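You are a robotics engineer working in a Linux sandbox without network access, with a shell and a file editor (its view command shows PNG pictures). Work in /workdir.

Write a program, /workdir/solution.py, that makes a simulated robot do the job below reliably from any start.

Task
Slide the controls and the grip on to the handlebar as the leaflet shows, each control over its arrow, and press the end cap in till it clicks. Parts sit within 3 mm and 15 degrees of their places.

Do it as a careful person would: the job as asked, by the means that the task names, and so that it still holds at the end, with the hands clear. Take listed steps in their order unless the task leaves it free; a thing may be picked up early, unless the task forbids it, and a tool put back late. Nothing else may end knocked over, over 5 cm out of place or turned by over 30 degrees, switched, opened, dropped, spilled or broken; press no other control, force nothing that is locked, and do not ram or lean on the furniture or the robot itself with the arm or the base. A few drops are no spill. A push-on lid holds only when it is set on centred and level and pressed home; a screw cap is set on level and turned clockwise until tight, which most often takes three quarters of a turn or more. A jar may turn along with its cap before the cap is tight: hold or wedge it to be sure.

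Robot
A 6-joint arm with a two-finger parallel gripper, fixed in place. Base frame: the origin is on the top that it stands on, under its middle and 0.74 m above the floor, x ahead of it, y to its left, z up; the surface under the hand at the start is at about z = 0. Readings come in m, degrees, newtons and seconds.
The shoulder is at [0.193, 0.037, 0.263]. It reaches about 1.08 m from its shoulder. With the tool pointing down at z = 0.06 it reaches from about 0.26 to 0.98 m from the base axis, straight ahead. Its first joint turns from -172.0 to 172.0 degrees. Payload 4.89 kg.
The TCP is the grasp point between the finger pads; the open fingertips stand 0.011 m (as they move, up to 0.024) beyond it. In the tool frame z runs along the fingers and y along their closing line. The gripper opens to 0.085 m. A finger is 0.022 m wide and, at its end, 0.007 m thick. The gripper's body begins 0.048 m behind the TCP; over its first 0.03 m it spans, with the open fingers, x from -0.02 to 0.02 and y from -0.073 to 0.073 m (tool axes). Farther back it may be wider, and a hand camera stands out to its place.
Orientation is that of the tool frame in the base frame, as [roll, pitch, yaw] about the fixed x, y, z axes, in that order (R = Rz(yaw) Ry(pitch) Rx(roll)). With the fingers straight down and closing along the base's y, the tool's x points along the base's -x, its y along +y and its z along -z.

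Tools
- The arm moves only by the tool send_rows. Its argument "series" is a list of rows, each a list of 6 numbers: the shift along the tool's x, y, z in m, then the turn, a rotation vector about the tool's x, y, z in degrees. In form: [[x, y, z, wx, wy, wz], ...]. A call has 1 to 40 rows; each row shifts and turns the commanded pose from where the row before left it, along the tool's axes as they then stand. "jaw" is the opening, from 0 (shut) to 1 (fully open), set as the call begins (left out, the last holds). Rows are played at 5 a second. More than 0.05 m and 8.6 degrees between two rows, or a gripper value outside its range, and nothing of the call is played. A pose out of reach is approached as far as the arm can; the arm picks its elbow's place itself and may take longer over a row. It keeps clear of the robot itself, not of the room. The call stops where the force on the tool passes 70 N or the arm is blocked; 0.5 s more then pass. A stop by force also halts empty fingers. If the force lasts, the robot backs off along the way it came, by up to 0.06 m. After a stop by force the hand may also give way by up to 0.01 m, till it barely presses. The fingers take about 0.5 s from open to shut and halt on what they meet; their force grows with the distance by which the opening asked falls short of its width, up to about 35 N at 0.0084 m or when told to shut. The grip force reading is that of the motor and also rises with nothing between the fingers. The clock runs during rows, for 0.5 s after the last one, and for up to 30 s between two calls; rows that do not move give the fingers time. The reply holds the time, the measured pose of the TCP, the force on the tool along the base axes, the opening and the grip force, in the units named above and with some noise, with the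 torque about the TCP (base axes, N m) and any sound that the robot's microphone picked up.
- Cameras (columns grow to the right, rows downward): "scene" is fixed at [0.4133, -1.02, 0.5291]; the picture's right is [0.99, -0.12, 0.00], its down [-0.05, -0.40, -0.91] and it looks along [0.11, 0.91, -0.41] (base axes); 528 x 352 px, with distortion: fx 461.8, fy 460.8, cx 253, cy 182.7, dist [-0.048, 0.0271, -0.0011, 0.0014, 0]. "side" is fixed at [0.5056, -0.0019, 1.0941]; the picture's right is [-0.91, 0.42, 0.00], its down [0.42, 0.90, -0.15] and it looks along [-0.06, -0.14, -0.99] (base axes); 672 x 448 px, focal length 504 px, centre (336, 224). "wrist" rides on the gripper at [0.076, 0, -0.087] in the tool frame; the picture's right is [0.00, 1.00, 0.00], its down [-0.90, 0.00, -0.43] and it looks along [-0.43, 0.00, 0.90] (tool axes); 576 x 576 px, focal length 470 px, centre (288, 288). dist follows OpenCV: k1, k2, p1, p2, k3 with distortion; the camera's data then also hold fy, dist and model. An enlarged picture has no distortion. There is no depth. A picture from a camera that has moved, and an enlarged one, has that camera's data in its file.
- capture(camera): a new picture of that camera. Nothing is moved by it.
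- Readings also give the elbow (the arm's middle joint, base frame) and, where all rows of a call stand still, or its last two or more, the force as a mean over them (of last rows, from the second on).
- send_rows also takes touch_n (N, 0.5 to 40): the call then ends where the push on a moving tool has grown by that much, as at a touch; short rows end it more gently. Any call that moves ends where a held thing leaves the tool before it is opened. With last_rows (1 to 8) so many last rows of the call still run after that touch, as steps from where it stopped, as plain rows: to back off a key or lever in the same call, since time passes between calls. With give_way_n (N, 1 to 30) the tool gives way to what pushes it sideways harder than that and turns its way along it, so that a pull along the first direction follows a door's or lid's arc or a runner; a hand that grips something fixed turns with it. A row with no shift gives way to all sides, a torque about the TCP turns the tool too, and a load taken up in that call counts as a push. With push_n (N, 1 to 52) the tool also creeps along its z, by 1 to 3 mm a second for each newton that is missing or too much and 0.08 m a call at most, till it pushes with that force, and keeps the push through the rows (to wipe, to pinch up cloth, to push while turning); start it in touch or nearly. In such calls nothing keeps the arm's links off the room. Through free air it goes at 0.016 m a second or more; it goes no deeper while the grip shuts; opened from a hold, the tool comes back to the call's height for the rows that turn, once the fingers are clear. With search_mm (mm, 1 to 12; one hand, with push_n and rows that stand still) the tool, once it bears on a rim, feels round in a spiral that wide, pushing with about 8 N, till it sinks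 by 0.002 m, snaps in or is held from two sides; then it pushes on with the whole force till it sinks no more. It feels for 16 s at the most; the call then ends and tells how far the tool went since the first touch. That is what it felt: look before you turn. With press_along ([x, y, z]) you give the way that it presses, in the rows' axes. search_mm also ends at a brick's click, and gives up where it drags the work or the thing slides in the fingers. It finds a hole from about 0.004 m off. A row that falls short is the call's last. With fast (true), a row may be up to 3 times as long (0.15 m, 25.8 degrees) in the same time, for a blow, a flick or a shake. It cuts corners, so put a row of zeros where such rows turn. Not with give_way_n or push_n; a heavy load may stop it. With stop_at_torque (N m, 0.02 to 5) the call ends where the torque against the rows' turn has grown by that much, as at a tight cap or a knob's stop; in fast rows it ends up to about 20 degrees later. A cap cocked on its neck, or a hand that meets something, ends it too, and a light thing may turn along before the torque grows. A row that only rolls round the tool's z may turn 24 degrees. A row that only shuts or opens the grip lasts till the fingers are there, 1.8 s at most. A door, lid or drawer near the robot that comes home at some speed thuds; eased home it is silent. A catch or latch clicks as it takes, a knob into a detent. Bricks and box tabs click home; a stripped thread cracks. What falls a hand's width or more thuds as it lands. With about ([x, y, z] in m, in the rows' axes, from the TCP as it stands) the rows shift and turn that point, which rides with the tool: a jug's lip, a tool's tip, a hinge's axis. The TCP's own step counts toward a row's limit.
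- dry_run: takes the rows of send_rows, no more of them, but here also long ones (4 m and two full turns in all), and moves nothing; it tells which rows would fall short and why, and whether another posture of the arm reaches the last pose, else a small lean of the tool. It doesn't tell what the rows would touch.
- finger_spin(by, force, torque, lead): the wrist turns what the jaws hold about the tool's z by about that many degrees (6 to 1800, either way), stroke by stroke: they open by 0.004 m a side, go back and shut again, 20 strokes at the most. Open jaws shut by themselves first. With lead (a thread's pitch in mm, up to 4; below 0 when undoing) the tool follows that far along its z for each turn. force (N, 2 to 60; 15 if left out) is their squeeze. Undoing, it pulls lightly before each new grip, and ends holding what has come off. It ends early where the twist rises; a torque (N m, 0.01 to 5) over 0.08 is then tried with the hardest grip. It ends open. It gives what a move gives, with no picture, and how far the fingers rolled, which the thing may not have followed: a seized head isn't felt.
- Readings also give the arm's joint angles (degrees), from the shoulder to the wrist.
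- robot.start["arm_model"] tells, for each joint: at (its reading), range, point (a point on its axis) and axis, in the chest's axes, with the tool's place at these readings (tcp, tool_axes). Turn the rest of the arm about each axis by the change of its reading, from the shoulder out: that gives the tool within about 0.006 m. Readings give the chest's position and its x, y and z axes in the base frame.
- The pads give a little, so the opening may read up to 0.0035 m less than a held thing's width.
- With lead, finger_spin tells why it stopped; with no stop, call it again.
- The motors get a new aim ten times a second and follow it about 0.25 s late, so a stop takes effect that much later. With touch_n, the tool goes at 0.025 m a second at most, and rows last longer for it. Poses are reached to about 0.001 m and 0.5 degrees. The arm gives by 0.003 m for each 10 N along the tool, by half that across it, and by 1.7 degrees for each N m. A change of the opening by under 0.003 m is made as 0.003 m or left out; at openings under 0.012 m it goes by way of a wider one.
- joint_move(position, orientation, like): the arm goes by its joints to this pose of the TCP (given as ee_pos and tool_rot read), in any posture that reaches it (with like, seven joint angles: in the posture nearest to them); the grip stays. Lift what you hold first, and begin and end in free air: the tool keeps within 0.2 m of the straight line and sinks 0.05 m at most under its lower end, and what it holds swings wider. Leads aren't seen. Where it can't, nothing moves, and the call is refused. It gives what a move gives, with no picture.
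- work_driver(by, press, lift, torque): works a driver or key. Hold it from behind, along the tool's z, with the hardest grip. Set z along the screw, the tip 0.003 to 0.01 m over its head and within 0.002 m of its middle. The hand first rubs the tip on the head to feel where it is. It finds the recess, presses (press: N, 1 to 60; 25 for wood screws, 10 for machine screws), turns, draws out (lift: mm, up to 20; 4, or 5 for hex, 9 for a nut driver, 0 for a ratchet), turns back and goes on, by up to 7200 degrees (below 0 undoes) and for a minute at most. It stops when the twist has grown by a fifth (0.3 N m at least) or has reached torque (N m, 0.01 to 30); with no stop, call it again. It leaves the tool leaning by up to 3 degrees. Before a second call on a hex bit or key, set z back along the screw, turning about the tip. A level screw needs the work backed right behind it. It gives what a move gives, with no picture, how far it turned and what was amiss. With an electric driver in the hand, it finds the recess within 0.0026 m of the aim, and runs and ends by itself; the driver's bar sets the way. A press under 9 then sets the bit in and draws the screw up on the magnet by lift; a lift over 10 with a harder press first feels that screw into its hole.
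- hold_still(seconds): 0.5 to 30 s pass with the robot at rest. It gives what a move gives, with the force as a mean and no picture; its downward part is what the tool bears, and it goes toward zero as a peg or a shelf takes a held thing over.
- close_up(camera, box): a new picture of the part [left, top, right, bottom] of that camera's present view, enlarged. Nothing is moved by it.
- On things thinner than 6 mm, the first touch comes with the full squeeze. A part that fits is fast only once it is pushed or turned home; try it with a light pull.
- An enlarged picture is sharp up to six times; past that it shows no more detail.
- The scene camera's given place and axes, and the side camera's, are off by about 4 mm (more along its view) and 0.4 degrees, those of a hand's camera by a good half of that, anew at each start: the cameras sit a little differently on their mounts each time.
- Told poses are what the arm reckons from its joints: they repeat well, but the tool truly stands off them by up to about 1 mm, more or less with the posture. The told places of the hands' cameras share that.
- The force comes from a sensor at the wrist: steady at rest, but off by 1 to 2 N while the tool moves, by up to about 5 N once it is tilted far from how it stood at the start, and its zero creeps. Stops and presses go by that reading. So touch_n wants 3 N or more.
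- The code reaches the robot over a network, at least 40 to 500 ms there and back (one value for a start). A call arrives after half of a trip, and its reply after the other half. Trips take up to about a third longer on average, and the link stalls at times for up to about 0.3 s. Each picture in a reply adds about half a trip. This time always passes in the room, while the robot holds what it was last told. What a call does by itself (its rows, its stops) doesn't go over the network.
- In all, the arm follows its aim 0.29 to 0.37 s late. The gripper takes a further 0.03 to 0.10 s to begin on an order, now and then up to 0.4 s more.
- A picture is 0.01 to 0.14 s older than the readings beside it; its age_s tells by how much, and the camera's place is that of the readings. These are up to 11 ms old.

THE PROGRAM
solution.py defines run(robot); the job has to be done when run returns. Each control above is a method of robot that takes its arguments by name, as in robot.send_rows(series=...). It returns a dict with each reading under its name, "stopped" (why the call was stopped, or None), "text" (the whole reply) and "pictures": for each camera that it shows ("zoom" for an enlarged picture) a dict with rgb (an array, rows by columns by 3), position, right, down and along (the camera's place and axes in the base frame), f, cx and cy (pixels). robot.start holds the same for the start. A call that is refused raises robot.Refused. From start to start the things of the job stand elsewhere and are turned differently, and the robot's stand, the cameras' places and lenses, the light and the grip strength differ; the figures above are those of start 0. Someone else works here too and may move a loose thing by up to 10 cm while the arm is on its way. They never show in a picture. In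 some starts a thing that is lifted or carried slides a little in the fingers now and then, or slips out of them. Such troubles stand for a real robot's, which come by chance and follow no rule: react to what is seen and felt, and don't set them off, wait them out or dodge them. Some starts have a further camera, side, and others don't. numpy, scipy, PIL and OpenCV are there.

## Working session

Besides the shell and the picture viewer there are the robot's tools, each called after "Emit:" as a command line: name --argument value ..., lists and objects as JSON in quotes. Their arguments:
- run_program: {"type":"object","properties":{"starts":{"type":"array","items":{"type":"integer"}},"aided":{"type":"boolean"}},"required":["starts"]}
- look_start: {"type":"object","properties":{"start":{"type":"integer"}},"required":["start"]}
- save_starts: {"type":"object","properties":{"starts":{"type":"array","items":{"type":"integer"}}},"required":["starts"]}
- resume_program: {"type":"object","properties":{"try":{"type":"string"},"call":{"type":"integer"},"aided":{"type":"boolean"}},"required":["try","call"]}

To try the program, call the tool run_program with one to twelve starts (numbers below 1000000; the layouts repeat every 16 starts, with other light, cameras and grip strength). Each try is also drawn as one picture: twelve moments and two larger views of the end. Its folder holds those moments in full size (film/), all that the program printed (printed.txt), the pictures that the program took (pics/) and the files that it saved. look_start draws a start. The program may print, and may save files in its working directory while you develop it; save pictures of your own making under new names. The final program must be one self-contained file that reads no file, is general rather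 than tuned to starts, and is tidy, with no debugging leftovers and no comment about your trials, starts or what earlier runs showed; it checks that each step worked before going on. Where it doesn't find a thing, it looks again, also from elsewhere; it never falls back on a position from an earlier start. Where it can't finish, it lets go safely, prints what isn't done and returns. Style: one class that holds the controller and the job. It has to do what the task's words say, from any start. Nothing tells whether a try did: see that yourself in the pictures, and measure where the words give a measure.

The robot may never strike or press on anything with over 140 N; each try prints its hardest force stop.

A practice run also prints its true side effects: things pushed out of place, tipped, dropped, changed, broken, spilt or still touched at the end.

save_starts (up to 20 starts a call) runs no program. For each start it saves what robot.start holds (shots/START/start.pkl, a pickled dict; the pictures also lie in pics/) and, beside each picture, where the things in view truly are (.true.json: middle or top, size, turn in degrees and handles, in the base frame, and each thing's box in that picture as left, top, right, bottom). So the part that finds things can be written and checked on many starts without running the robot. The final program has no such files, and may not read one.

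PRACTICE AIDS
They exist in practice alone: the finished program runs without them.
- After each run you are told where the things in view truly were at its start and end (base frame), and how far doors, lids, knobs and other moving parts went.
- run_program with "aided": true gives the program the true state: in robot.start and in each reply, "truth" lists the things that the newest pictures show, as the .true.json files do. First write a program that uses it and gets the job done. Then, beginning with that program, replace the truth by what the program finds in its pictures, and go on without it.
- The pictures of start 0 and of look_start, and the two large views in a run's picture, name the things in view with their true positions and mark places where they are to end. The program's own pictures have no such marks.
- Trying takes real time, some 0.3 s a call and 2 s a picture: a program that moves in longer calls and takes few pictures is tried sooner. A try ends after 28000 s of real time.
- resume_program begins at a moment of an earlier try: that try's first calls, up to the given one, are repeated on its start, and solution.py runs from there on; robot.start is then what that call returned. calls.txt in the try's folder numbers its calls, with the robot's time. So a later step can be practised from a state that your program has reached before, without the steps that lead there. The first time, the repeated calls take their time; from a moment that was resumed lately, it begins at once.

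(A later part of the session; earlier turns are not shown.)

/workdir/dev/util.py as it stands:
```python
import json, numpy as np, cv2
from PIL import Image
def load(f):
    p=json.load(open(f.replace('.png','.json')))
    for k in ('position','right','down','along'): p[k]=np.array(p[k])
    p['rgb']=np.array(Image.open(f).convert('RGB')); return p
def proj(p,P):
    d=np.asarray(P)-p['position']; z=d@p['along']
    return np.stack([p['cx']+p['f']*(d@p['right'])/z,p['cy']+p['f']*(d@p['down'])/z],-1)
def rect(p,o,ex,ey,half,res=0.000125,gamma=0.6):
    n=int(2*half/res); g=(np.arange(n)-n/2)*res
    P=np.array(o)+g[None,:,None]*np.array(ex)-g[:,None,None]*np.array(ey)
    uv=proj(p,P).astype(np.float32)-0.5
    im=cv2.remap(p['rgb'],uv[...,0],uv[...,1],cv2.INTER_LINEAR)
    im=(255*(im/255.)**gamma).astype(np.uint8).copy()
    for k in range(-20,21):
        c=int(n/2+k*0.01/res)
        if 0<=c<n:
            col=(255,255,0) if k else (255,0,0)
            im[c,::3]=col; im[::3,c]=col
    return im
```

```bash
cd /workdir; cat dev/debug.py; cat dev/build.sh; cat dev/vis.py; cat dev/ov.py; ls dev runs
```

```text
# ============================ development only ============================
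import pickle, time, traceback, builtins
_FULL=[]; _OUT=[]
def print(*a):
    t=' '.join(map(str,a)); _FULL.append(t)
    if t.startswith(('END','Not done','Traceback','SEAT')) or not t.startswith((' ','STAND','LOCATE','PLAN')): builtins.print(t[:(3000 if t.startswith('Trace') else 150)])
_N={'display':'clip-on display','bell':'bike bell','lever':'cut-out brake lever','throttle':'blue paddle throttle','collar':'grip collar','grip':'rubber grip','cap':'bar end cap'}
def _show(T): return f"{np.round(T[:3,3]*1000,1).tolist()} yaw {heading(T[:3,0]):.1f} up {np.round(np.degrees(np.arcsin(np.clip(T[2,:2],-1,1))),1).tolist()} tilt {angle(T[:3,2],UP):.1f}"
def _r(x,n=1): return np.round(np.asarray(x,float),n).tolist()
class _Spy:
    def __init__(s,r): s.r=r; s.start=r.start; s.n=0; s.truth={}; s.Refused=r.Refused; s.see(r.start); s.last=None; s.t0=time.time()
    def see(s,o):
        for t in o.get('truth') or []: s.truth[t['name']]=t
    def __getattr__(s,k):
        f=getattr(s.r,k)
        def g(**kw):
            o=f(**kw); s.n+=1; s.see(o)
            if k=='send_rows':
                ex={a:(_r(b,2) if not isinstance(b,bool) else b) for a,b in kw.items() if a!='series'}
                extra=[l for l in o['text'].split('\n') if l.split(':')[0] not in o and not l.startswith(('chest','joints','hardest','truth','mean')) and l.strip()]
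                print(f"    #{s.n} t{o['time']:.0f} n{len(kw['series'])} {ex or ''} p{_r(np.array(o['ee_pos'])*1000)} F{o['contact_force']} w{o['opening']*1000:.1f}",('STOP '+str(o['stopped']).replace('the force on the tool changed by as much as was asked','touch').replace('stopped in ','').split(';')[0][:70]) if o['stopped'] else '',('HEARD '+str(o['heard'])) if o.get('heard') else '',' | '.join(extra)[:200] if 'push_n' in kw else '')
            elif o.get('pictures'): s.last=list(o['pictures'].values())[0]
            return o
        return g
_LOG=[]
class Debug(HandlebarFitter):
    def picture(s,*a,**k):
        v=super().picture(*a,**k); v.n=s.robot.n; v.args=dict(n=v.n,white=s.white,fix=s.lens_fix,lens=s.lens,tool=v.tool,opening=s.reply['opening'],dist=float(project(v,a[0])[1]) if a else s.tool[2,3]+.1); s.views.append(v); return v
    def note(s,kind,name,pose,since,**k):
        _LOG.append(dict(kind=kind,name=name,pose=pose,views=[dict(v.args,hidden=np.packbits(v.hidden>0)) for v in s.views[since:]],kit=s.kit,stand=s.stand,loose=dict(s.loose),fitted=dict(s.fitted),**k))
    def true(s,name):
        t=s.robot.truth.get(_N[name])
        if not t: return ''
        a=np.radians(t['yaw']); c=np.array(t['centre'][:2])+{'display':7.5,'bell':18,'lever':24.5,'throttle':15.7}.get(name,0)*MM*np.array([-np.sin(a),np.cos(a)])
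        return f"TRUE {_r(c*1000)} z{_r(np.array(t['foot_top_z'])*1000,0)} yaw {(t['yaw']+90)%360-180} tilt {t['tilt']}"
    def find_stand(s):
        s.views=[]
        try: super().find_stand()
        finally:
            if s.stand is not None: s.note('stand','stand',s.stand,max(0,len(s.views)-4))
        print('STAND',_show(s.stand),'fix',_r(step_between(np.eye(4),s.lens_fix)*[1000,1000,1000,1,1,1],2),'white',s.white,s.robot.truth.get('handlebar stand'))
    def spot_parts(s,v):
        old=dict(s.loose); t=time.time(); s.note('survey','',None,len(s.views)-1,merits=dict(s.merits),truth=dict(s.robot.truth)); super().spot_parts(v)
        for n in s.loose:
            if old.get(n) is not s.loose[n]: print('  SPOT',n,f'{s.merits[n]:.2f}',_show(s.loose[n]),s.true(n))
        for n in old:
            if n not in s.loose: print('  LOST',n)
        print('  spot time',round(time.time()-t,1),'pic',v.n)
    def best_fit(s,name,views,matches):
        t=time.time(); pose,share=super().best_fit(name,views,matches)
        print('LOCATE',name,f'merit {matches[0][0]:.2f} share {share:.2f}',_show(pose),s.true(name),f'({time.time()-t:.1f}s)'); s.note('locate',name,pose,len(s.views)-len(views),share=share); return pose,share
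    def plan(s,name):
        t=time.time(); p,tg=super().plan(name)
        print('PLAN',name,f'cost {p.cost:.1f} lean {angle(p.tool[:3,2],-UP)*np.sign(p.tool[2,0]):.0f} az {heading(-(inv(p.hold))[:3,2]):.0f} w {p.width*1000:.1f} open {p.opening*1000:.0f}','q',_r(joints_for(p.tool),0),'RESTAGE' if tg else 'direct',f'({time.time()-t:.1f}s)'); return p,tg
    def take(s,name,pick):
        k=len(s.views); _SH.clear()
        try: super().take(name,pick)
        finally:
            print('  TAKE share',_r(_SH,2),'shift',_r((s.tool@s.held.pose-pick.part)[:3,3]*1000) if s.held else '','w',s.reply['opening'])
            if len(s.views)>k: _LOG.append(dict(kind='near',name=name,pose=pick.part,views=[dict(s.views[k].args,hidden=np.packbits(s.views[k].hidden>0))]))
    def check_hold(s):
        old=s.held.pose; k=len(s.views); _SH.clear()
        try: super().check_hold()
        finally:
            d=step_between(old,s.held.pose)
            print('  HOLD',s.held.name,'change',_r(d*[1000,1000,1000,1,1,1]),'shares',_r(_SH,2),'in tool',_r(s.held.pose[:3,3]*1000),'axis',_r(np.degrees(np.arcsin(s.held.pose[1,2]))),_show(s.tool@s.held.pose),s.true(s.held.name))
            if len(s.views)>k: s.note('hold',s.held.name,s.views[k].tool@s.held.pose,k,before=s.views[k].tool@old)
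    def sight_bar(s):
        old=s.stand; k=len(s.views); _SH.clear()
        try: super().sight_bar()
        finally: print('  BAR moved',_r((s.stand-old)[:2,3]*1000,2),'share',_r(max(_SH or [0]),2)); s.note('bar','bore',s.stand,k)
    def thread(s,m,u):
        print(f'  MOUNT cost {m.cost:.1f} drop {m.drop*1000:.0f} lean {angle(m.tool[:3,2],-UP):.0f} az {heading(-(inv(s.stand)@m.tool)[:3,2]):.0f} q',_r(joints_for(m.tool),0))
        ok=super().thread(m,u); print('  THREAD',ok,_show(inv(s.stand)@s.tool@s.held.pose) if s.held else ''); return ok
    def check_seat(s,name):
        k=len(s.views); out=super().check_seat(name); pose,share=out[:2]
        print('SEAT',name,f'share {share:.2f}',_show(inv(s.seat(name))@pose),s.true(name),'stand',{k:v for k,v in s.robot.truth.get('handlebar stand',{}).items() if k in('centre','yaw','tilt')}); s.note('seat',name,pose,k); return out
_RE=RuntimeError; _D=[]
class RuntimeError(_RE):
    def __init__(s,m):
        super().__init__(m)
        if _D: _LOG.append(dict(kind='error',name=m[:14].replace(' ','_'),pose=None,views=[],state=pickle.loads(pickle.dumps({k:v for k,v in _D[0].__dict__.items() if k not in('robot','views','reply')}))))
_SH=[]; _refine=refine
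def refine(*a,**k):
    out=_refine(*a,**k); _SH.append(out[1]); return out
def run(robot):
    d=Debug(_Spy(robot)); _D.append(d); t=time.time(); c=time.process_time()
    try: d.run()
    except Exception: print(traceback.format_exc())
    finally:
        open('full.txt','w').write('\n'.join(_FULL))
        pickle.dump(_LOG,open('log.pkl','wb')); print('END real',round(time.time()-t),'cpu',round(time.process_time()-c),'calls',d.robot.n,'pictures',len(d.views),'sim',d.reply['time'])
#!/bin/bash
cd /workdir; cat src/[a-y]_*.py > solution.py; [ "$1" != final ] && cat dev/debug.py $1 >> solution.py; python3 -c "import ast;ast.parse(open('/workdir/solution.py').read())"; wc -l solution.py
import sys,json,glob,pickle,time; sys.path.insert(0,'/workdir/dev')
from util import load
from PIL import Image
_src=''.join(open(f).read() for f in sorted(glob.glob('/workdir/src/[a-y]_*.py'))); open('/tmp/all.py','w').write(_src); exec(compile(_src,'/tmp/all.py','exec'))
PAL=np.array([[200,200,200],[0,0,0],[255,220,0],[140,80,30],[255,0,0],[0,80,255],[0,200,0],[120,120,120]],np.uint8)
NAMES={'display':'clip-on display','bell':'bike bell','lever':'cut-out brake lever','throttle':'blue paddle throttle','collar':'grip collar','grip':'rubber grip','cap':'bar end cap'}
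OFF={'display':7.5,'bell':18,'lever':24.5,'throttle':15.7}
def true_pose(n,t):
    a=np.radians(t['yaw']); c=np.array(t['centre'][:2])+OFF.get(n,0)*MM*np.array([-np.sin(a),np.cos(a)])
    return frame([*c,t['foot_top_z'][0]])@turn(z=t['yaw']-90)
def overlay(shape,pose,v,reach=1.5e-3):
    im=(255*np.clip(v.raw/ max(1,np.percentile(v.raw,97))*0.9,0,1)**0.6).astype(np.uint8).copy()
    im[v.hidden>0]=im[v.hidden>0]//2+np.array([60,0,60],np.uint8)
    m=edge_matches(shape,pose,v,reach)
    if len(m.points):
      at=project(v,apply(pose,m.points))[0]
      for p,q,s in zip(at,m.found,m.strength):
        if s>0.2: cv2.line(im,tuple(np.round(p*16).astype(int).tolist()),tuple(np.round((p+(q-p)*5)*16).astype(int).tolist()),(255,255,0),1,cv2.LINE_AA,4)
        cv2.circle(im,tuple(np.round(p*16).astype(int).tolist()),20,(0,255,0) if s>0.2 else (255,0,255),-1,cv2.LINE_AA,4)
    return im
def sheet(ims,cols,size,out='/workdir/pics/a.png'):
    ims=[cv2.resize(i,(size,size),interpolation=cv2.INTER_AREA) for i in ims]
    ims+=[np.zeros_like(ims[0])]*(-len(ims)%cols)
    Image.fromarray(np.vstack([np.hstack(ims[k:k+cols]) for k in range(0,len(ims),cols)])).save(out)
def show(T): return f"{np.round(T[:3,3]*1000,1)} yaw {heading(T[:3,0]):.1f} up {np.round(np.degrees(np.arcsin(T[2,:2])),1)} tilt {angle(T[:3,2],UP):.1f}"
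def run_dir(k):
    return k if '/' in str(k) else glob.glob(f'/workdir/runs/{int(k):03d}_*')[0]
def log_of(k):
    d=run_dir(k); L=pickle.load(open(d+'/log.pkl','rb'))
    files=sorted(f for f in glob.glob(d+'/pics/*.png') if not f.split('/')[-1].startswith('000_'))
    return d,L,files
def view_of(files,a):
    best=None
    for f in files:
        if f not in _J: _J[f]=json.load(open(f[:-4]+'.json'))
        j=_J[f]; T=frame(j['position'],np.c_[j['right'],j['down'],j['along']])@a['fix']
        e=np.abs(T-a['tool']@a['lens']).max()+1e-7*abs(int(f.split('/')[-1][:3])-a['n'])
        if best is None or e<best[0]: best=(e,f)
    p=load(best[1]); v=make_view(p,a['white'],a['dist']); v.told=v.pose.copy(); v.pose=v.pose@a['fix']; v.tool=a['tool']; v.file=best[1]
    v.hidden=np.unpackbits(a['hidden'])[:v.labels.size].reshape(v.labels.shape); return v
_J={}
def shape_of(n): return {'stand':LABEL,'bore':BORE}.get(n) or SHAPES[n]
def state_of(e,start=0):
    class R: pass
    r=R(); r.start=pickle.load(open(f'/workdir/shots/{start}/start.pkl','rb')); h=HandlebarFitter(r)
    if 'state' in e: h.__dict__.update(e['state']); return h
    h.kit,h.stand,h.loose,h.fitted=e['kit'],e['stand'],dict(e['loose']),dict(e['fitted']); h.merits={n:.7 for n in h.loose}
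    h.tool=h.asked=e['views'][0]['tool']; h.joints=joints_for(h.tool); h.lens=e['views'][0]['lens']; return h
def why(h,joints,opening,things,load=None):
    if joints is None: return 'unreachable'
    tool,balls=arm_at(joints); hand=hand_at(round(opening,3)); local=apply(inv(tool),things.points); g=box_gaps(local,hand.boxes)-things.room
    return dict(hand_room=h.room_gaps(apply(tool,hand.points)).min(),arm_room=np.min(h.room_gaps(balls[:,:3])-balls[:,3]),arm_things=np.min(things.tree.query(balls[:,:3])[0]-balls[:,3]),hand_things=g.min(),at=np.round(local[g.argmin()]*1000).tolist(),self=np.min(box_gaps(apply(inv(tool),balls[:13,:3]),hand.boxes)-balls[:13,3]))
def mm(d): return {k:(round(v*1000,1) if isinstance(v,float) else v) for k,v in d.items()} if isinstance(d,dict) else d
# usage: ov.py run [indices...]   lists or overlays log entries
exec(open('/workdir/dev/vis.py').read())
d,L,files=log_of(sys.argv[1])
if len(sys.argv)==2:
    print(' '.join(f"{i}:{e['kind']}/{e['name']}" for i,e in enumerate(L)))
else:
    ims=[]
    for i in sys.argv[2:]:
        e=L[int(i)]
        for a in e['views']:
            v=view_of(files,a); print(i,e['kind'],e['name'],v.file[-14:],v.raw.shape)
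            ims.append(overlay(shape_of(e['name']),e['pose'],v) if e['pose'] is not None else PAL[v.labels])
    c=min(len(ims),3 if len(ims)<10 else 4); sheet(ims,c,min(700,1700//c))
dev:
b1.py
b2.py
b3.py
b4.py
base.py
build.sh
bundle.py
c1.py
debug.py
e1.py
e2.py
e3.py
e4.py
e5.py
e6.py
e7.py
e8.py
e9.py
ed.py
kin.py
lay.py
mont.py
ov.py
pall.sh
t1.py
t10.py
t11.py
t12.py
t13.py
t14.py
t15.py
t2.py
t3.py
t4.py
t5.py
t6.py
t7.py
t8.py
t9.py
util.py
vis.py
x.sh
x1.py
x2.py
x3.py
x4.py
xbase.py

runs:
002_start2
003_start6
004_start0
005_start7
006_start3
007_start2
009_start0
010_start0
011_start0
012_start6
013_start6
014_start0
015_start0
016_start3
017_start12
```

Emit:
run_program --starts '[0,3]' --aided true

```text
start 0: the program ran to its end; ended at 598 s after 332 calls; force stops 0; side effects: none; picture: runs/018_start0/film.png
truly, at the start (base frame, m): clip-on display middle [0.342, -0.015, 0.026], turned 90.0 degrees; bike bell middle [0.594, -0.356, 0.022], turned -163.0 degrees; cut-out brake lever middle [0.416, 0.06, 0.073], turned 102.0 degrees; blue paddle throttle middle [0.701, -0.386, 0.02], turned -98.0 degrees; grip collar middle [0.722, -0.07, 0.005], turned -52.0 degrees; rubber grip middle [0.828, -0.302, 0.054], turned -123.0 degrees; bar end cap middle [0.648, -0.233, 0.021], turned 125.0 degrees
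truly, at the end (base frame, m): clip-on display middle [0.557, -0.164, 0.066], turned -46.0 degrees; bike bell middle [0.549, -0.147, 0.082], turned -133.0 degrees; cut-out brake lever middle [0.58, -0.14, 0.147], turned 134.0 degrees; blue paddle throttle middle [0.573, -0.17, 0.115], turned 45.0 degrees; grip collar middle [0.562, -0.159, 0.131], turned -92.0 degrees; rubber grip middle [0.827, -0.305, 0.054], turned -124.0 degrees; bar end cap middle [0.648, -0.233, 0.021], turned 125.0 degrees; handlebar stand middle [0.562, -0.159, 0.118], turned -45.0 degrees; handlebar kit board middle [0.555, -0.166, 0.005], turned -45.0 degrees
SEAT display share 1.00 [0.8, -0.0, -0.1] yaw 0.0 up [-0.2, 0.2] tilt 0.3 TRUE [562.3, -158.7] z[49.0, 84.0] yaw -135.0 tilt 1 stand {'centre': [0.562
SEAT bell share 0.97 [0.0, 0.3, 2.4] yaw -1.1 up [0.0, 0.1] tilt 0.1 TRUE [562.2, -159.3] z[66.0, 97.0] yaw 137.0 tilt 4 stand {'centre': [0.562, -0.1
SEAT lever share 0.00 [0.0, 0.0, 0.0] yaw -0.0 up [0.0, 0.0] tilt 0.0 TRUE [561.4, -156.0] z[81.0, 213.0] yaw 44.0 tilt 2 stand {'centre': [0.562, -0.
SEAT throttle share 0.98 [0.5, 0.0, 0.4] yaw 0.1 up [-0.2, -0.9] tilt 0.9 TRUE [561.9, -158.9] z[102.0, 127.0] yaw -45.0 tilt 2 stand {'centre': [0.56
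SEAT collar share 1.00 [0.2, 0.2, 2.7] yaw -0.3 up [-0.1, -0.0] tilt 0.1 TRUE [562.0, -159.0] z[125.0, 137.0] yaw 178.0 tilt 2 stand {'centre': [0.562
grip: the fingers didn't shut on it
grip: the fingers didn't shut on it
grip: the fingers didn't shut on it
grip: the fingers didn't shut on it
grip: the fingers didn't shut on it
grip: the fingers didn't shut on it
grip: the fingers didn't shut on it
grip: the fingers didn't shut on it
Not done: the grip isn't fitted: the fingers didn't shut on it
END real 783 cpu 61 calls 332 pictures 98 sim 597.9

start 3: the program ran to its end; ended at 373 s after 176 calls; force stops 0; side effects: cockpit display is still touched; picture: runs/018_start3/film.png
truly, at the start (base frame, m): clip-on display middle [0.301, -0.313, 0.026], turned 71.0 degrees; bike bell middle [0.177, -0.305, 0.013], turned 175.0 degrees; cut-out brake lever middle [0.325, -0.207, 0.073], turned -165.0 degrees; blue paddle throttle middle [0.25, -0.691, 0.02], turned 72.0 degrees; grip collar middle [0.336, -0.599, 0.014], turned -137.0 degrees; rubber grip middle [0.374, -0.727, 0.054], turned -38.0 degrees; bar end cap middle [0.442, -0.56, 0.021], turned 108.0 degrees; handlebar stand middle [0.335, -0.46, 0.118], turned -90.0 degrees; handlebar kit board middle [0.325, -0.46, 0.005], turned -90.0 degrees
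truly, at the end (base frame, m): clip-on display middle [0.143, -0.517, 0.067], turned 129.0 degrees; bike bell middle [0.177, -0.305, 0.013], turned 175.0 degrees; cut-out brake lever middle [0.325, -0.207, 0.073], turned -165.0 degrees; blue paddle throttle middle [0.25, -0.691, 0.02], turned 72.0 degrees; grip collar middle [0.336, -0.599, 0.014], turned -137.0 degrees; rubber grip middle [0.374, -0.727, 0.054], turned -38.0 degrees; bar end cap middle [0.442, -0.56, 0.021], turned 108.0 degrees; handlebar kit board middle [0.325, -0.46, 0.005], turned -90.0 degrees; handlebar stand middle [0.335, -0.46, 0.118], turned -90.0 degrees
display: it sits too awkwardly in the fingers
display: it sits too awkwardly in the fingers
display: it sits too awkwardly in the fingers
display: it sits too awkwardly in the fingers
display: it sits too awkwardly in the fingers
display: it sits too awkwardly in the fingers
display: it sits too awkwardly in the fingers
Not done: the display isn't fitted: it sits too awkwardly in the fingers
END real 467 cpu 47 calls 176 pictures 55 sim 372.9
```

```bash
cd /workdir; cut -c1-230 runs/018_start0/full.txt | grep -n -v "^    #" | head -120
```

```text
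6:STAND [561.7, -160.5, 0.0] yaw -44.7 up [0.0, 0.0] tilt 0.0 fix [1.03, 1.9, 0.53, 0.08, -0.01, -0.14] white [157.  150.  134.5] {'name': 'handlebar stand', 'centre': [0.562, -0.159, 0.118], 'size': [0.146, 0.146, 0.217], 'yaw': -4
8:  SPOT collar 0.90 [723.8, -69.9, 0.0] yaw 0.0 up [0.0, 0.0] tilt 0.0 TRUE [722.0, -70.0] z[0.0, 10.0] yaw -142.0 tilt 0
9:  SPOT display 0.81 [335.3, -15.6, 9.0] yaw 0.0 up [0.0, 0.0] tilt 0.0 TRUE [334.5, -15.0] z[9.0, 43.0] yaw 0.0 tilt 0
10:  SPOT lever 0.78 [391.5, 53.3, 9.0] yaw 15.0 up [0.0, 0.0] tilt 0.0 TRUE [392.0, 54.9] z[9.0, 138.0] yaw 12.0 tilt 0
11:  spot time 0.5 pic 12
13:  SPOT cap 0.92 [647.8, -235.2, 9.0] yaw 0.0 up [0.0, 0.0] tilt 0.0 TRUE [648.0, -233.0] z[9.0, 33.0] yaw 35.0 tilt 0
14:  SPOT bell 0.86 [598.6, -374.8, 9.0] yaw 105.0 up [0.0, 0.0] tilt 0.0 TRUE [599.3, -373.2] z[9.0, 35.0] yaw 107.0 tilt 0
15:  SPOT grip 0.83 [828.8, -303.8, 9.0] yaw 0.0 up [0.0, 0.0] tilt 0.0 TRUE [828.0, -302.0] z[9.0, 99.0] yaw 147.0 tilt 0
16:  SPOT throttle 0.81 [717.3, -388.1, 9.0] yaw 180.0 up [0.0, 0.0] tilt 0.0 TRUE [716.5, -388.2] z[9.0, 31.0] yaw 172.0 tilt 0
17:  spot time 0.8 pic 14
19:  spot time 0.0 pic 16
22:LOCATE display merit 0.86 share 0.68 [333.9, -15.9, 9.2] yaw 0.8 up [0.0, 0.0] tilt 0.0 TRUE [334.5, -15.0] z[9.0, 43.0] yaw 0.0 tilt 0 (0.8s)
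23:PLAN display cost -9.2 lean 45 az -0 w 41.8 open 51 q [-18.0, 30.0, 123.0, 110.0, 103.0, -13.0] direct (2.4s)
29:  TAKE share [0.68] shift [-0.6, -0.1, 0.1] w 0.0419
31:  HOLD display change [8.8, -0.5, -27.6, 0.7, -20.6, -0.1] shares [0.13, 0.14, 0.12, 0.16, 0.52, 0.12, 0.09, 0.14, 0.09] in tool [-19.6, -0.4, 60.4] axis -0.8 [341.7, -16.4, 31.8] yaw 0.5 up [20.7, 0.7] tilt 20.7 TRUE [336.5, -15.
33:  BAR moved [0.01, 0.96] share 1.0
34:  HOLD display change [1.8, 0.0, -5.3, 0.1, -6.1, -0.1] shares [0.88] in tool [-25.1, -0.4, 61.0] axis -0.8 [490.1, -161.8, 240.0] yaw -134.6 up [6.0, -0.1] tilt 6.0 TRUE [492.3, -160.7] z[236.0, 275.0] yaw -135.0 tilt 6
37:  MOUNT cost 4.0 drop 0 lean 72 az -89 q [-66.0, 36.0, 123.0, 110.0, 28.0, 38.0]
41:  THREAD True [-0.6, 0.0, 218.1] yaw -89.9 up [0.2, 0.1] tilt 0.2
54:SEAT display share 1.00 [0.8, -0.0, -0.1] yaw 0.0 up [-0.2, 0.2] tilt 0.3 TRUE [562.3, -158.7] z[49.0, 84.0] yaw -135.0 tilt 1 stand {'centre': [0.562, -0.159, 0.118], 'yaw': -45.0, 'tilt': 0}
56:  spot time 0.0 pic 52
59:LOCATE bell merit 0.83 share 0.83 [598.1, -374.2, 9.2] yaw 107.1 up [-0.0, 0.0] tilt 0.0 TRUE [599.3, -373.2] z[9.0, 35.0] yaw 107.0 tilt 0 (0.1s)
60:PLAN bell cost -4.7 lean 52 az 142 w 30.8 open 47 q [-61.0, 55.0, 76.0, 92.0, 53.0, 36.0] direct (6.2s)
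66:  TAKE share [0.8] shift [-0.5, 1.0, 0.0] w 0.0314
68:  HOLD bell change [1.7, 1.1, 0.8, 0.3, 0.6, -5.2] shares [0.93] in tool [-11.8, -0.9, 24.4] axis -0.2 [596.2, -371.8, 59.9] yaw 101.9 up [-0.6, 0.3] tilt 0.7 TRUE [597.7, -372.6] z[57.0, 86.0] yaw 102.0 tilt 2
70:  BAR moved [-1.06, 0.17] share 1.0
71:  HOLD bell change [-0.2, 0.2, 0.5, 0.6, 0.5, -0.1] shares [0.82] in tool [-11.6, -1.0, 23.9] axis -0.1 [550.3, -219.0, 246.7] yaw 135.0 up [-0.5, 0.5] tilt 0.8 TRUE [551.7, -218.7] z[244.0, 272.0] yaw 135.0 tilt 1
74:  MOUNT cost 6.0 drop 14 lean 54 az -33 q [-45.0, 43.0, 90.0, 83.0, 65.0, 20.0]
80:  THREAD True [-0.1, 0.4, 218.2] yaw -179.9 up [-0.3, 0.0] tilt 0.3
91:SEAT bell share 0.97 [0.0, 0.3, 2.4] yaw -1.1 up [0.0, 0.1] tilt 0.1 TRUE [562.2, -159.3] z[66.0, 97.0] yaw 137.0 tilt 4 stand {'centre': [0.562, -0.159, 0.118], 'yaw': -45.0, 'tilt': 0}
93:  spot time 0.0 pic 88
96:LOCATE lever merit 0.83 share 0.75 [392.1, 52.3, 9.1] yaw 12.4 up [0.0, 0.0] tilt 0.0 TRUE [391.0, 54.9] z[9.0, 138.0] yaw 12.0 tilt 0 (0.5s)
97:PLAN lever cost -15.9 lean -8 az 160 w 30.8 open 47 q [-15.0, 23.0, 156.0, 186.0, 89.0, -8.0] RESTAGE (9.2s)
103:  TAKE share [0.71] shift [-0.2, -0.7, -0.0] w 0.0307
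105:  HOLD lever change [-0.0, -0.3, 0.8, -0.5, -1.6, 2.1] shares [0.74, 0.73, 0.7, 0.76, 0.74, 0.71, 0.72, 0.73, 0.7] in tool [1.2, -0.9, 25.9] axis 0.0 [391.4, 51.2, 59.3] yaw 14.4 up [1.6, -0.5] tilt 1.7 TRUE [391.1, 54.5] z[59.0, 
113:  spot time 0.0 pic 109
116:LOCATE lever merit 0.75 share 0.64 [435.0, 10.9, 9.2] yaw 39.5 up [0.0, 0.0] tilt 0.0 TRUE [434.0, 13.6] z[9.0, 138.0] yaw 39.0 tilt 0 (0.3s)
117:PLAN lever cost -12.9 lean 53 az -160 w 30.8 open 47 q [-56.0, 33.0, 152.0, 155.0, 44.0, 52.0] direct (2.6s)
123:  TAKE share [0.66] shift [-0.6, 0.5, -0.0] w 0.0307
125:  HOLD lever change [2.2, 1.3, -0.2, 1.0, -1.3, -0.6] shares [0.85] in tool [-11.7, -1.3, 25.5] axis 0.6 [434.7, 14.3, 58.9] yaw 38.9 up [1.2, 1.0] tilt 1.6 TRUE [434.0, 14.6] z[58.0, 187.0] yaw 39.0 tilt 0
127:  BAR moved [-0.15, 0.07] share 1.0
128:  HOLD lever change [-0.2, 0.0, 0.3, 0.2, 0.4, -0.0] shares [0.8] in tool [-11.6, -1.4, 25.2] axis 0.9 [572.0, -218.0, 245.7] yaw 45.2 up [-0.5, 0.2] tilt 0.6 TRUE [571.7, -216.3] z[243.0, 375.0] yaw 45.0 tilt 2
131:  MOUNT cost 1.1 drop 0 lean 51 az -70 q [-54.0, 30.0, 115.0, 113.0, 47.0, 47.0]
136:  THREAD True [-0.7, 1.7, 219.8] yaw 89.9 up [0.0, 0.1] tilt 0.1
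147:SEAT lever share 0.00 [0.0, 0.0, 0.0] yaw -0.0 up [0.0, 0.0] tilt 0.0 TRUE [561.4, -156.0] z[81.0, 213.0] yaw 44.0 tilt 2 stand {'centre': [0.562, -0.159, 0.118], 'yaw': -45.0, 'tilt': 0}
149:  spot time 0.0 pic 144
152:LOCATE throttle merit 0.80 share 0.75 [715.4, -389.5, 9.5] yaw 172.0 up [-0.0, -0.0] tilt 0.0 TRUE [716.5, -388.2] z[9.0, 31.0] yaw 172.0 tilt 0 (0.6s)
153:PLAN throttle cost -17.1 lean 53 az 0 w 38.7 open 55 q [-52.0, 59.0, 102.0, 204.0, 57.0, 150.0] direct (5.6s)
159:  TAKE share [0.77] shift [0.0, 0.4, 0.2] w 0.0389
161:  HOLD throttle change [-2.6, -0.8, 1.9, 0.5, 1.5, -0.6] shares [0.88] in tool [-10.1, -1.1, 23.1] axis -0.4 [717.8, -388.8, 61.8] yaw 171.2 up [-1.6, 0.5] tilt 1.7 TRUE [716.5, -388.5] z[60.0, 82.0] yaw 171.0 tilt 1
163:  BAR moved [0.11, 0.02] share 1.0
164:  HOLD throttle change [0.6, -0.0, 0.5, -0.0, -1.2, 0.2] shares [0.76, 0.78, 0.7, 0.73, 0.78, 0.71, 0.77, 0.81] in tool [-10.1, -1.1, 22.3] axis -0.3 [571.1, -219.4, 246.5] yaw -44.8 up [1.1, 0.0] tilt 1.1 TRUE [571.9, -217.9] z[2
167:  MOUNT cost 2.5 drop 4 lean 52 az 1 q [-36.0, 46.0, 76.0, 70.0, 83.0, 5.0]
170:  THREAD True [1.1, 0.1, 217.5] yaw -0.1 up [-0.0, -0.2] tilt 0.2
180:SEAT throttle share 0.98 [0.5, 0.0, 0.4] yaw 0.1 up [-0.2, -0.9] tilt 0.9 TRUE [561.9, -158.9] z[102.0, 127.0] yaw -45.0 tilt 2 stand {'centre': [0.562, -0.159, 0.118], 'yaw': -45.0, 'tilt': 0}
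182:  spot time 0.0 pic 176
185:LOCATE collar merit 0.83 share 0.80 [722.1, -70.9, 0.6] yaw -0.4 up [0.0, 0.0] tilt 0.0 TRUE [722.0, -70.0] z[0.0, 10.0] yaw -142.0 tilt 0 (0.2s)
186:PLAN collar cost -4.9 lean 53 az 0 w 34.8 open 51 q [-21.0, 75.0, 33.0, 56.0, 82.0, 6.0] direct (4.3s)
192:  TAKE share [0.92] shift [-0.7, 0.5, 0.1] w 0.0347
194:  HOLD collar change [-0.5, -2.3, 1.0, -0.0, 2.8, -1.4] shares [0.92] in tool [-12.1, -1.0, 21.9] axis -0.1 [720.0, -72.2, 51.6] yaw -31.8 up [-2.8, -0.1] tilt 2.8 TRUE [721.0, -71.0] z[50.0, 60.0] yaw -142.0 tilt 0
196:  BAR moved [0.1, -0.16] share 1.0
197:  HOLD collar change [0.2, -0.1, 0.3, -0.3, -1.1, -2.7] shares [0.72, 0.92] in tool [-12.0, -1.1, 21.5] axis 0.2 [568.7, -209.4, 245.8] yaw -77.3 up [1.1, -0.2] tilt 1.1 TRUE [570.0, -209.0] z[243.0, 255.0] yaw 175.0 tilt 3
200:  MOUNT cost 1.8 drop 2 lean 51 az -26 q [-43.0, 38.0, 87.0, 78.0, 69.0, 18.0]
203:  THREAD True [-0.2, 0.1, 220.0] yaw -29.8 up [0.1, 0.1] tilt 0.1
212:SEAT collar share 1.00 [0.2, 0.2, 2.7] yaw -0.3 up [-0.1, -0.0] tilt 0.1 TRUE [562.0, -159.0] z[125.0, 137.0] yaw 178.0 tilt 2 stand {'centre': [0.562, -0.159, 0.118], 'yaw': -45.0, 'tilt': 0}
214:  spot time 0.0 pic 207
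217:LOCATE grip merit 0.62 share 0.89 [827.1, -303.3, 9.7] yaw 0.5 up [0.0, -0.0] tilt 0.0 TRUE [828.0, -302.0] z[9.0, 99.0] yaw 147.0 tilt 0 (0.0s)
218:PLAN grip cost -20.0 lean -0 az 74 w 32.6 open 49 q [-31.0, 57.0, 57.0, 114.0, 90.0, -31.0] direct (1.1s)
226:  TAKE share [0.96] shift  w 0.0488
227:grip: the fingers didn't shut on it
230:  spot time 0.0 pic 223
233:LOCATE grip merit 0.70 share 0.92 [826.9, -304.1, 9.7] yaw -5.8 up [0.0, -0.0] tilt 0.0 TRUE [828.0, -303.0] z[9.0, 99.0] yaw 148.0 tilt 0 (0.0s)
234:PLAN grip cost -20.0 lean -0 az 30 w 32.6 open 49 q [-31.0, 57.0, 57.0, 113.0, 90.0, -25.0] direct (0.9s)
242:  TAKE share [0.96] shift  w 0.0488
243:grip: the fingers didn't shut on it
246:  spot time 0.0 pic 239
249:LOCATE grip merit 0.72 share 0.91 [826.9, -304.2, 9.8] yaw -6.0 up [0.0, -0.0] tilt 0.0 TRUE [828.0, -303.0] z[9.0, 99.0] yaw 147.0 tilt 0 (0.0s)
250:PLAN grip cost -20.0 lean -0 az -96 w 32.6 open 49 q [-31.0, 57.0, 57.0, 113.0, 90.0, -25.0] direct (0.9s)
258:  TAKE share [0.97] shift  w 0.0492
259:grip: the fingers didn't shut on it
262:  spot time 0.0 pic 255
265:LOCATE grip merit 0.72 share 0.88 [827.0, -304.5, 9.4] yaw -4.7 up [0.1, -0.2] tilt 0.3 TRUE [828.0, -303.0] z[9.0, 99.0] yaw 147.0 tilt 0 (0.0s)
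266:PLAN grip cost -20.0 lean -0 az -15 w 32.6 open 49 q [-31.0, 56.0, 57.0, 114.0, 90.0, -26.0] direct (0.9s)
274:  TAKE share [0.94] shift  w 0.0492
275:grip: the fingers didn't shut on it
278:  spot time 0.0 pic 271
281:LOCATE grip merit 0.72 share 0.87 [826.9, -304.3, 9.8] yaw 0.7 up [0.0, -0.0] tilt 0.0 TRUE [828.0, -303.0] z[9.0, 99.0] yaw 147.0 tilt 0 (0.0s)
282:PLAN grip cost -20.0 lean -0 az -103 w 32.6 open 49 q [-31.0, 57.0, 57.0, 113.0, 90.0, -32.0] direct (1.0s)
290:  TAKE share [0.98] shift  w 0.0492
291:grip: the fingers didn't shut on it
294:  spot time 0.0 pic 287
297:LOCATE grip merit 0.70 share 0.96 [826.7, -305.1, 10.0] yaw -4.4 up [0.0, -0.0] tilt 0.0 TRUE [828.0, -303.0] z[9.0, 99.0] yaw 147.0 tilt 0 (0.0s)
298:PLAN grip cost -20.0 lean -0 az -105 w 32.6 open 49 q [-31.0, 57.0, 57.0, 113.0, 90.0, -27.0] direct (1.0s)
306:  TAKE share [0.97] shift  w 0.0492
307:grip: the fingers didn't shut on it
310:  spot time 0.0 pic 303
313:LOCATE grip merit 0.71 share 0.92 [826.5, -304.8, 10.1] yaw 2.7 up [-0.0, -0.0] tilt 0.0 TRUE [828.0, -303.0] z[9.0, 99.0] yaw 146.0 tilt 0 (0.0s)
314:PLAN grip cost -20.0 lean 0 az 102 w 32.6 open 49 q [-31.0, 56.0, 57.0, 113.0, 90.0, -34.0] direct (0.9s)
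322:  TAKE share [0.98] shift  w 0.0488
323:grip: the fingers didn't shut on it
326:  spot time 0.0 pic 319
329:LOCATE grip merit 0.71 share 0.88 [826.3, -305.5, 9.9] yaw -4.8 up [0.0, -0.0] tilt 0.0 TRUE [827.0, -304.0] z[9.0, 99.0] yaw 147.0 tilt 0 (0.0s)
330:PLAN grip cost -20.0 lean -0 az 73 w 32.6 open 49 q [-31.0, 57.0, 57.0, 113.0, 90.0, -26.0] direct (1.0s)
338:  TAKE share [0.97] shift  w 0.0492
339:grip: the fingers didn't shut on it
340:Not done: the grip isn't fitted: the fingers didn't shut on it
```

View /workdir/runs/018_start0/film.png

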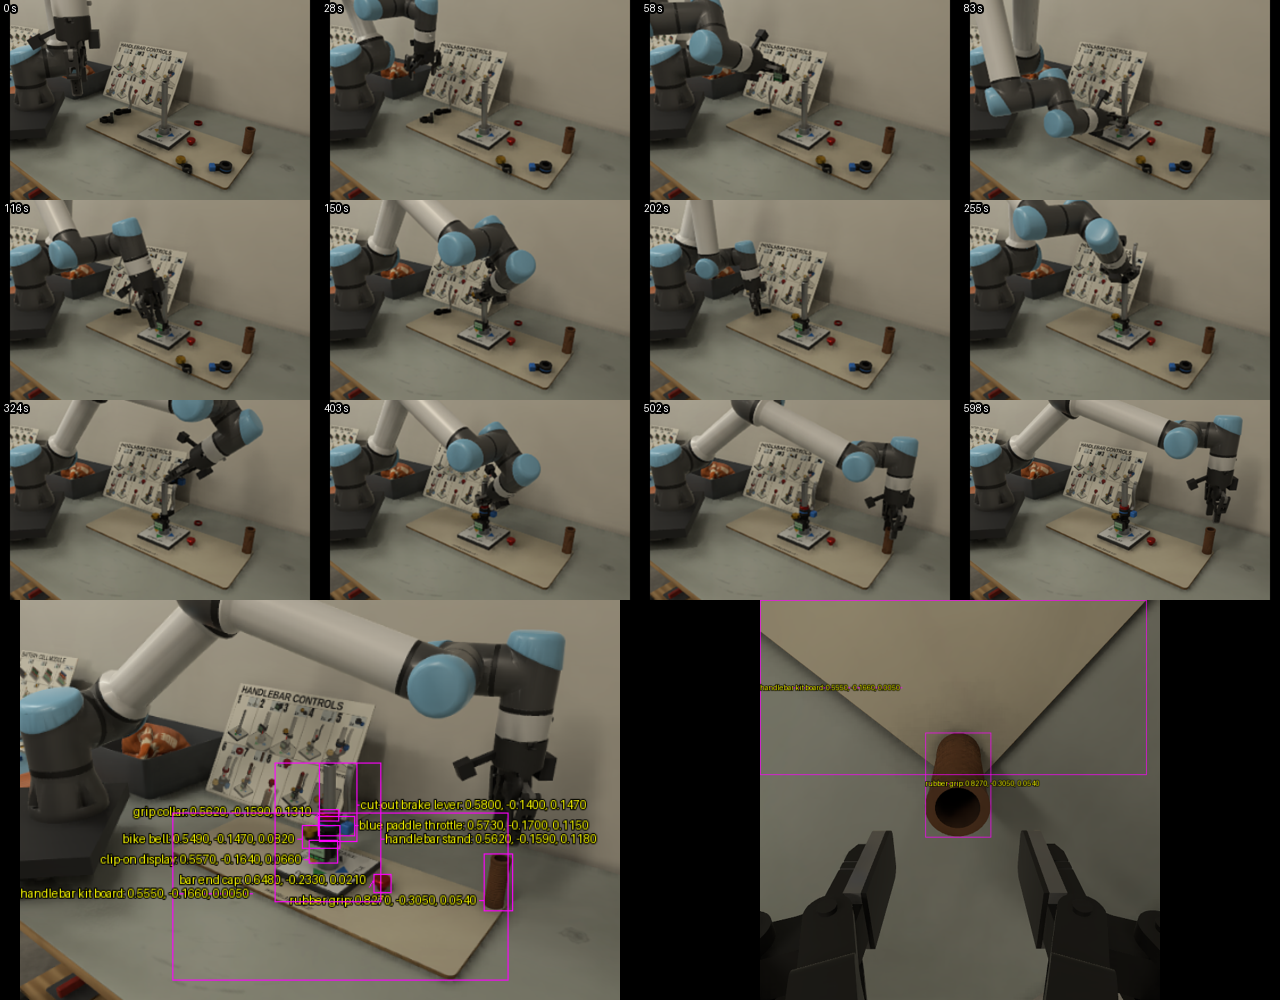

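```bash
cd /workdir; sed -n '24,54p;218,227p' runs/018_start0/full.txt | cut -c1-200; echo; cut -c1-330 runs/018_start3/full.txt | grep -v "^    #" | sed -n '12,50p'
```

```text
    #22 t39 n4 {'jaw': 0.6} p[435.5, -14.8, 167.9] F[-0.7, 1.2, -0.2] w51.2   
    #23 t45 n26  p[442.2, -14.6, 109.4] F[-1.3, 1.4, -0.1] w51.2   
    #25 t46 n2  p[414.5, -15.4, 81.6] F[-1.1, 1.5, 0.3] w51.2   
    #26 t50 n16 {'touch_n': 6.0} p[371.0, -15.4, 38.1] F[-1.0, 1.7, 0.5] w51.2   
    #27 t51 n4 {'jaw': 0.0} p[371.1, -15.4, 38.3] F[-1.0, 1.6, 0.7] w41.9   
  TAKE share [0.68] shift [-0.6, -0.1, 0.1] w 0.0419
    #28 t53 n6  p[370.6, -15.4, 88.4] F[-1.2, 1.9, -1.2] w41.9   
  HOLD display change [8.8, -0.5, -27.6, 0.7, -20.6, -0.1] shares [0.13, 0.14, 0.12, 0.16, 0.52, 0.12, 0.09, 0.14, 0.09] in tool [-19.6, -0.4, 60.4] axis -0.8 [341.7, -16.4, 31.8] yaw 0.5 up [20.7, 0.
    #30 t58 n20  p[459.3, -195.2, 287.9] F[-0.1, -2.2, -1.4] w41.9   
  BAR moved [0.01, 0.96] share 1.0
  HOLD display change [1.8, 0.0, -5.3, 0.1, -6.1, -0.1] shares [0.88] in tool [-25.1, -0.4, 61.0] axis -0.8 [490.1, -161.8, 240.0] yaw -134.6 up [6.0, -0.1] tilt 6.0 TRUE [492.3, -160.7] z[236.0, 275.
    #33 t60 n4  p[528.0, -196.0, 288.3] F[-0.5, -1.9, -1.3] w41.9   
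    #34 t61 n3  p[527.8, -195.9, 288.3] F[-0.3, -2.3, -1.2] w41.9   
  MOUNT cost 4.0 drop 0 lean 72 az -89 q [-66.0, 36.0, 123.0, 110.0, 28.0, 38.0]
    #35 t63 n3  p[527.8, -196.1, 272.9] F[0.2, -2.1, -1.2] w41.9   
    #36 t65 n18 {'touch_n': 3.5} p[527.4, -195.8, 268.7] F[-0.8, -1.4, -1.4] w41.9 STOP row 10: touch  
    #37 t68 n13 {'touch_n': 3.5} p[527.2, -195.7, 261.2] F[0.1, -1.8, -1.4] w41.9   
  THREAD True [-0.6, 0.0, 218.1] yaw -89.9 up [0.2, 0.1] tilt 0.2
    #38 t71 n11 {'touch_n': 5.0} p[527.4, -195.7, 231.2] F[-0.2, -2.1, -1.5] w41.9   
    #39 t74 n11 {'touch_n': 5.0} p[526.9, -195.1, 200.9] F[-0.4, -5.0, -0.3] w41.9   
    #40 t77 n11 {'touch_n': 5.0} p[526.8, -195.6, 170.4] F[0.0, -1.9, -1.2] w41.9   
    #41 t80 n11 {'touch_n': 5.0} p[527.0, -195.1, 140.1] F[-0.8, -2.6, -1.4] w41.9   
    #42 t83 n11 {'touch_n': 5.0} p[527.0, -195.1, 110.4] F[-0.3, -2.4, -0.7] w41.9   
    #43 t85 n6 {'touch_n': 5.0} p[526.7, -195.2, 95.6] F[0.4, -4.1, -0.1] w41.9   
    #44 t86 n5 {'touch_n': 4.0} p[526.8, -195.2, 93.6] F[0.4, -2.0, -0.1] w41.9 STOP row 4: touch  
    #45 t87 n2 {'touch_n': 4.0} p[526.8, -195.3, 93.7] F[-0.2, -2.0, -0.1] w41.9 STOP row 2: touch  
    #46 t89 n4 {'jaw': 0.59} p[526.8, -195.3, 93.6] F[-0.3, -1.7, -0.8] w50.2   
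    #47 t91 n7  p[486.9, -236.3, 112.4] F[-0.4, -1.7, -1.2] w50.2   
    #48 t96 n24  p[477.1, -243.2, 181.7] F[-0.2, -0.5, -0.7] w50.2   
    #49 t98 n4 {'jaw': 1.0} p[477.1, -243.2, 181.7] F[-0.2, -0.5, -0.8] w84.8   
SEAT display share 1.00 [0.8, -0.0, -0.1] yaw 0.0 up [-0.2, 0.2] tilt 0.3 TRUE [562.3, -158.7] z[49.0, 84.0] yaw -135.0 tilt 1 stand {'centre': [0.562, -0.159, 0.118], 'yaw': -45.0, 'tilt': 0}
PLAN grip cost -20.0 lean -0 az 74 w 32.6 open 49 q [-31.0, 57.0, 57.0, 114.0, 90.0, -31.0] direct (1.1s)
    #213 t429 n4 {'jaw': 0.58} p[735.1, -279.1, 197.1] F[-0.8, -0.4, -0.6] w49.2   
    #214 t431 n4  p[827.4, -303.1, 159.4] F[-0.8, 0.4, -0.4] w49.2   
    #216 t432 n2  p[827.2, -303.3, 135.6] F[-0.6, 0.5, -0.6] w49.2   
    #217 t434 n9 {'touch_n': 6.0} p[827.1, -303.2, 99.5] F[-0.6, 0.1, -0.3] w49.2   
    #218 t436 n4 {'jaw': 0.0} p[827.0, -303.2, 100.8] F[-1.2, 0.8, 2.2] w22.8   
    #219 t438 n4 {'jaw': 0.58} p[827.3, -303.3, 99.7] F[-0.3, 0.2, -0.2] w48.8   
    #220 t439 n3  p[827.1, -303.3, 159.0] F[-0.6, -0.1, -0.5] w48.8   
  TAKE share [0.96] shift  w 0.0488
grip: the fingers didn't shut on it

  spot time 0.0 pic 16
LOCATE display merit 0.79 share 0.67 [293.2, -309.2, 9.2] yaw -18.6 up [0.0, 0.0] tilt 0.0 TRUE [293.9, -310.6] z[9.0, 43.0] yaw -19.0 tilt 0 (0.8s)
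PLAN display cost -17.0 lean -0 az -155 w 30.8 open 47 q [-73.0, 23.0, 143.0, 165.0, 90.0, -55.0] RESTAGE (5.4s)
  TAKE share [0.85] shift [-0.2, -0.3, 0.0] w 0.0308
  HOLD display change [0.3, 1.3, 1.7, -0.0, -1.5, -1.3] shares [0.82] in tool [-0.4, 1.2, 23.6] axis -0.0 [293.6, -308.0, 59.5] yaw -20.1 up [1.5, -0.0] tilt 1.5 TRUE [294.0, -309.4] z[58.0, 92.0] yaw -20.0 tilt 0
  spot time 0.2 pic 37
LOCATE display merit 0.85 share 0.68 [139.6, -492.5, 0.0] yaw 40.2 up [0.0, 0.0] tilt 0.0 TRUE [140.3, -493.8] z[0.0, 34.0] yaw 40.0 tilt 0 (0.8s)
PLAN display cost -14.3 lean 53 az -180 w 30.8 open 47 q [-109.0, 46.0, 96.0, 94.0, 66.0, 20.0] direct (1.6s)
  TAKE share [0.83] shift [0.4, 0.8, 0.1] w 0.0312
  HOLD display change [0.2, -1.5, 1.5, 0.0, -0.9, -0.0] shares [0.93] in tool [-11.3, 1.1, 23.0] axis -0.0 [141.3, -492.7, 51.2] yaw 39.9 up [1.2, 0.3] tilt 1.2 TRUE [140.3, -492.8] z[50.0, 84.0] yaw 40.0 tilt 0
display: it sits too awkwardly in the fingers
  spot time 0.0 pic 58
LOCATE display merit 0.84 share 0.72 [136.4, -522.0, -0.0] yaw 39.8 up [0.0, 0.0] tilt 0.0 TRUE [137.3, -523.8] z[0.0, 34.0] yaw 40.0 tilt 0 (0.9s)
PLAN display cost -14.3 lean 53 az -180 w 30.8 open 47 q [-109.0, 49.0, 90.0, 91.0, 66.0, 20.0] direct (1.6s)
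  TAKE share [0.83] shift [0.3, 0.8, 0.1] w 0.0308
  HOLD display change [0.9, -1.3, 1.6, 0.1, -1.0, -0.0] shares [0.92] in tool [-10.9, 1.2, 24.3] axis 0.1 [138.4, -521.8, 51.5] yaw 39.6 up [1.3, 0.4] tilt 1.4 TRUE [137.2, -521.7] z[50.0, 84.0] yaw 39.0 tilt 0
display: it sits too awkwardly in the fingers
  spot time 0.0 pic 79
LOCATE display merit 0.82 share 0.73 [135.3, -522.6, -0.1] yaw 39.5 up [0.0, 0.0] tilt 0.0 TRUE [136.2, -524.7] z[0.0, 34.0] yaw 39.0 tilt 0 (0.9s)
PLAN display cost -14.3 lean 53 az -180 w 30.8 open 47 q [-109.0, 49.0, 90.0, 91.0, 65.0, 21.0] direct (1.5s)
  TAKE share [0.8] shift [0.3, 0.6, 0.1] w 0.0308
  HOLD display change [0.4, -1.5, 1.6, -0.4, -0.7, -1.2] shares [0.95] in tool [-10.6, 1.2, 24.1] axis -0.4 [137.0, -522.7, 51.6] yaw 38.1 up [0.7, -0.4] tilt 0.8 TRUE [136.1, -521.6] z[50.0, 84.0] yaw 38.0 tilt 0
display: it sits too awkwardly in the fingers
  spot time 0.1 pic 100
LOCATE display merit 0.81 share 0.67 [135.1, -521.8, -0.1] yaw 38.0 up [0.0, 0.0] tilt 0.0 TRUE [136.1, -523.6] z[0.0, 34.0] yaw 38.0 tilt 0 (0.8s)
PLAN display cost -14.3 lean 53 az -180 w 30.8 open 47 q [-109.0, 48.0, 91.0, 92.0, 65.0, 21.0] direct (1.5s)
  TAKE share [0.82] shift [0.4, 0.6, 0.1] w 0.0308
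  HOLD display change [-0.0, -1.4, 1.4, -0.1, -0.9, 0.5] shares [0.93] in tool [-11.2, 1.2, 23.6] axis -0.3 [136.5, -522.3, 51.4] yaw 38.4 up [1.0, -0.1] tilt 1.0 TRUE [135.1, -521.6] z[50.0, 84.0] yaw 38.0 tilt 0
display: it sits too awkwardly in the fingers
  spot time 0.0 pic 121
LOCATE display merit 0.81 share 0.72 [135.8, -522.0, 0.1] yaw 38.4 up [0.0, -0.0] tilt 0.0 TRUE [136.1, -523.6] z[0.0, 34.0] yaw 38.0 tilt 0 (0.9s)
PLAN display cost -14.3 lean 53 az 180 w 30.8 open 47 q [-109.0, 48.0, 91.0, 92.0, 65.0, 21.0] direct (1.7s)
  TAKE share [0.82] shift [0.2, 0.6, 0.1] w 0.0308
  HOLD display change [0.5, -1.5, 1.4, -0.4, -0.7, 0.5] shares [0.96] in tool [-11.1, 1.2, 23.4] axis -0.3 [137.3, -522.2, 51.7] yaw 38.6 up [0.8, -0.5] tilt 1.0 TRUE [136.1, -521.6] z[50.0, 84.0] yaw 38.0 tilt 1
display: it sits too awkwardly in the fingers
  spot time 0.0 pic 142
LOCATE display merit 0.83 share 0.74 [136.6, -522.1, 0.0] yaw 38.6 up [0.0, 0.0] tilt 0.0 TRUE [137.1, -523.6] z[0.0, 34.0] yaw 38.0 tilt 0 (0.8s)
PLAN display cost -14.3 lean 53 az -180 w 30.8 open 47 q [-109.0, 49.0, 91.0, 92.0, 65.0, 21.0] direct (1.5s)
  TAKE share [0.83] shift [0.5, 0.5, 0.1] w 0.0308
```

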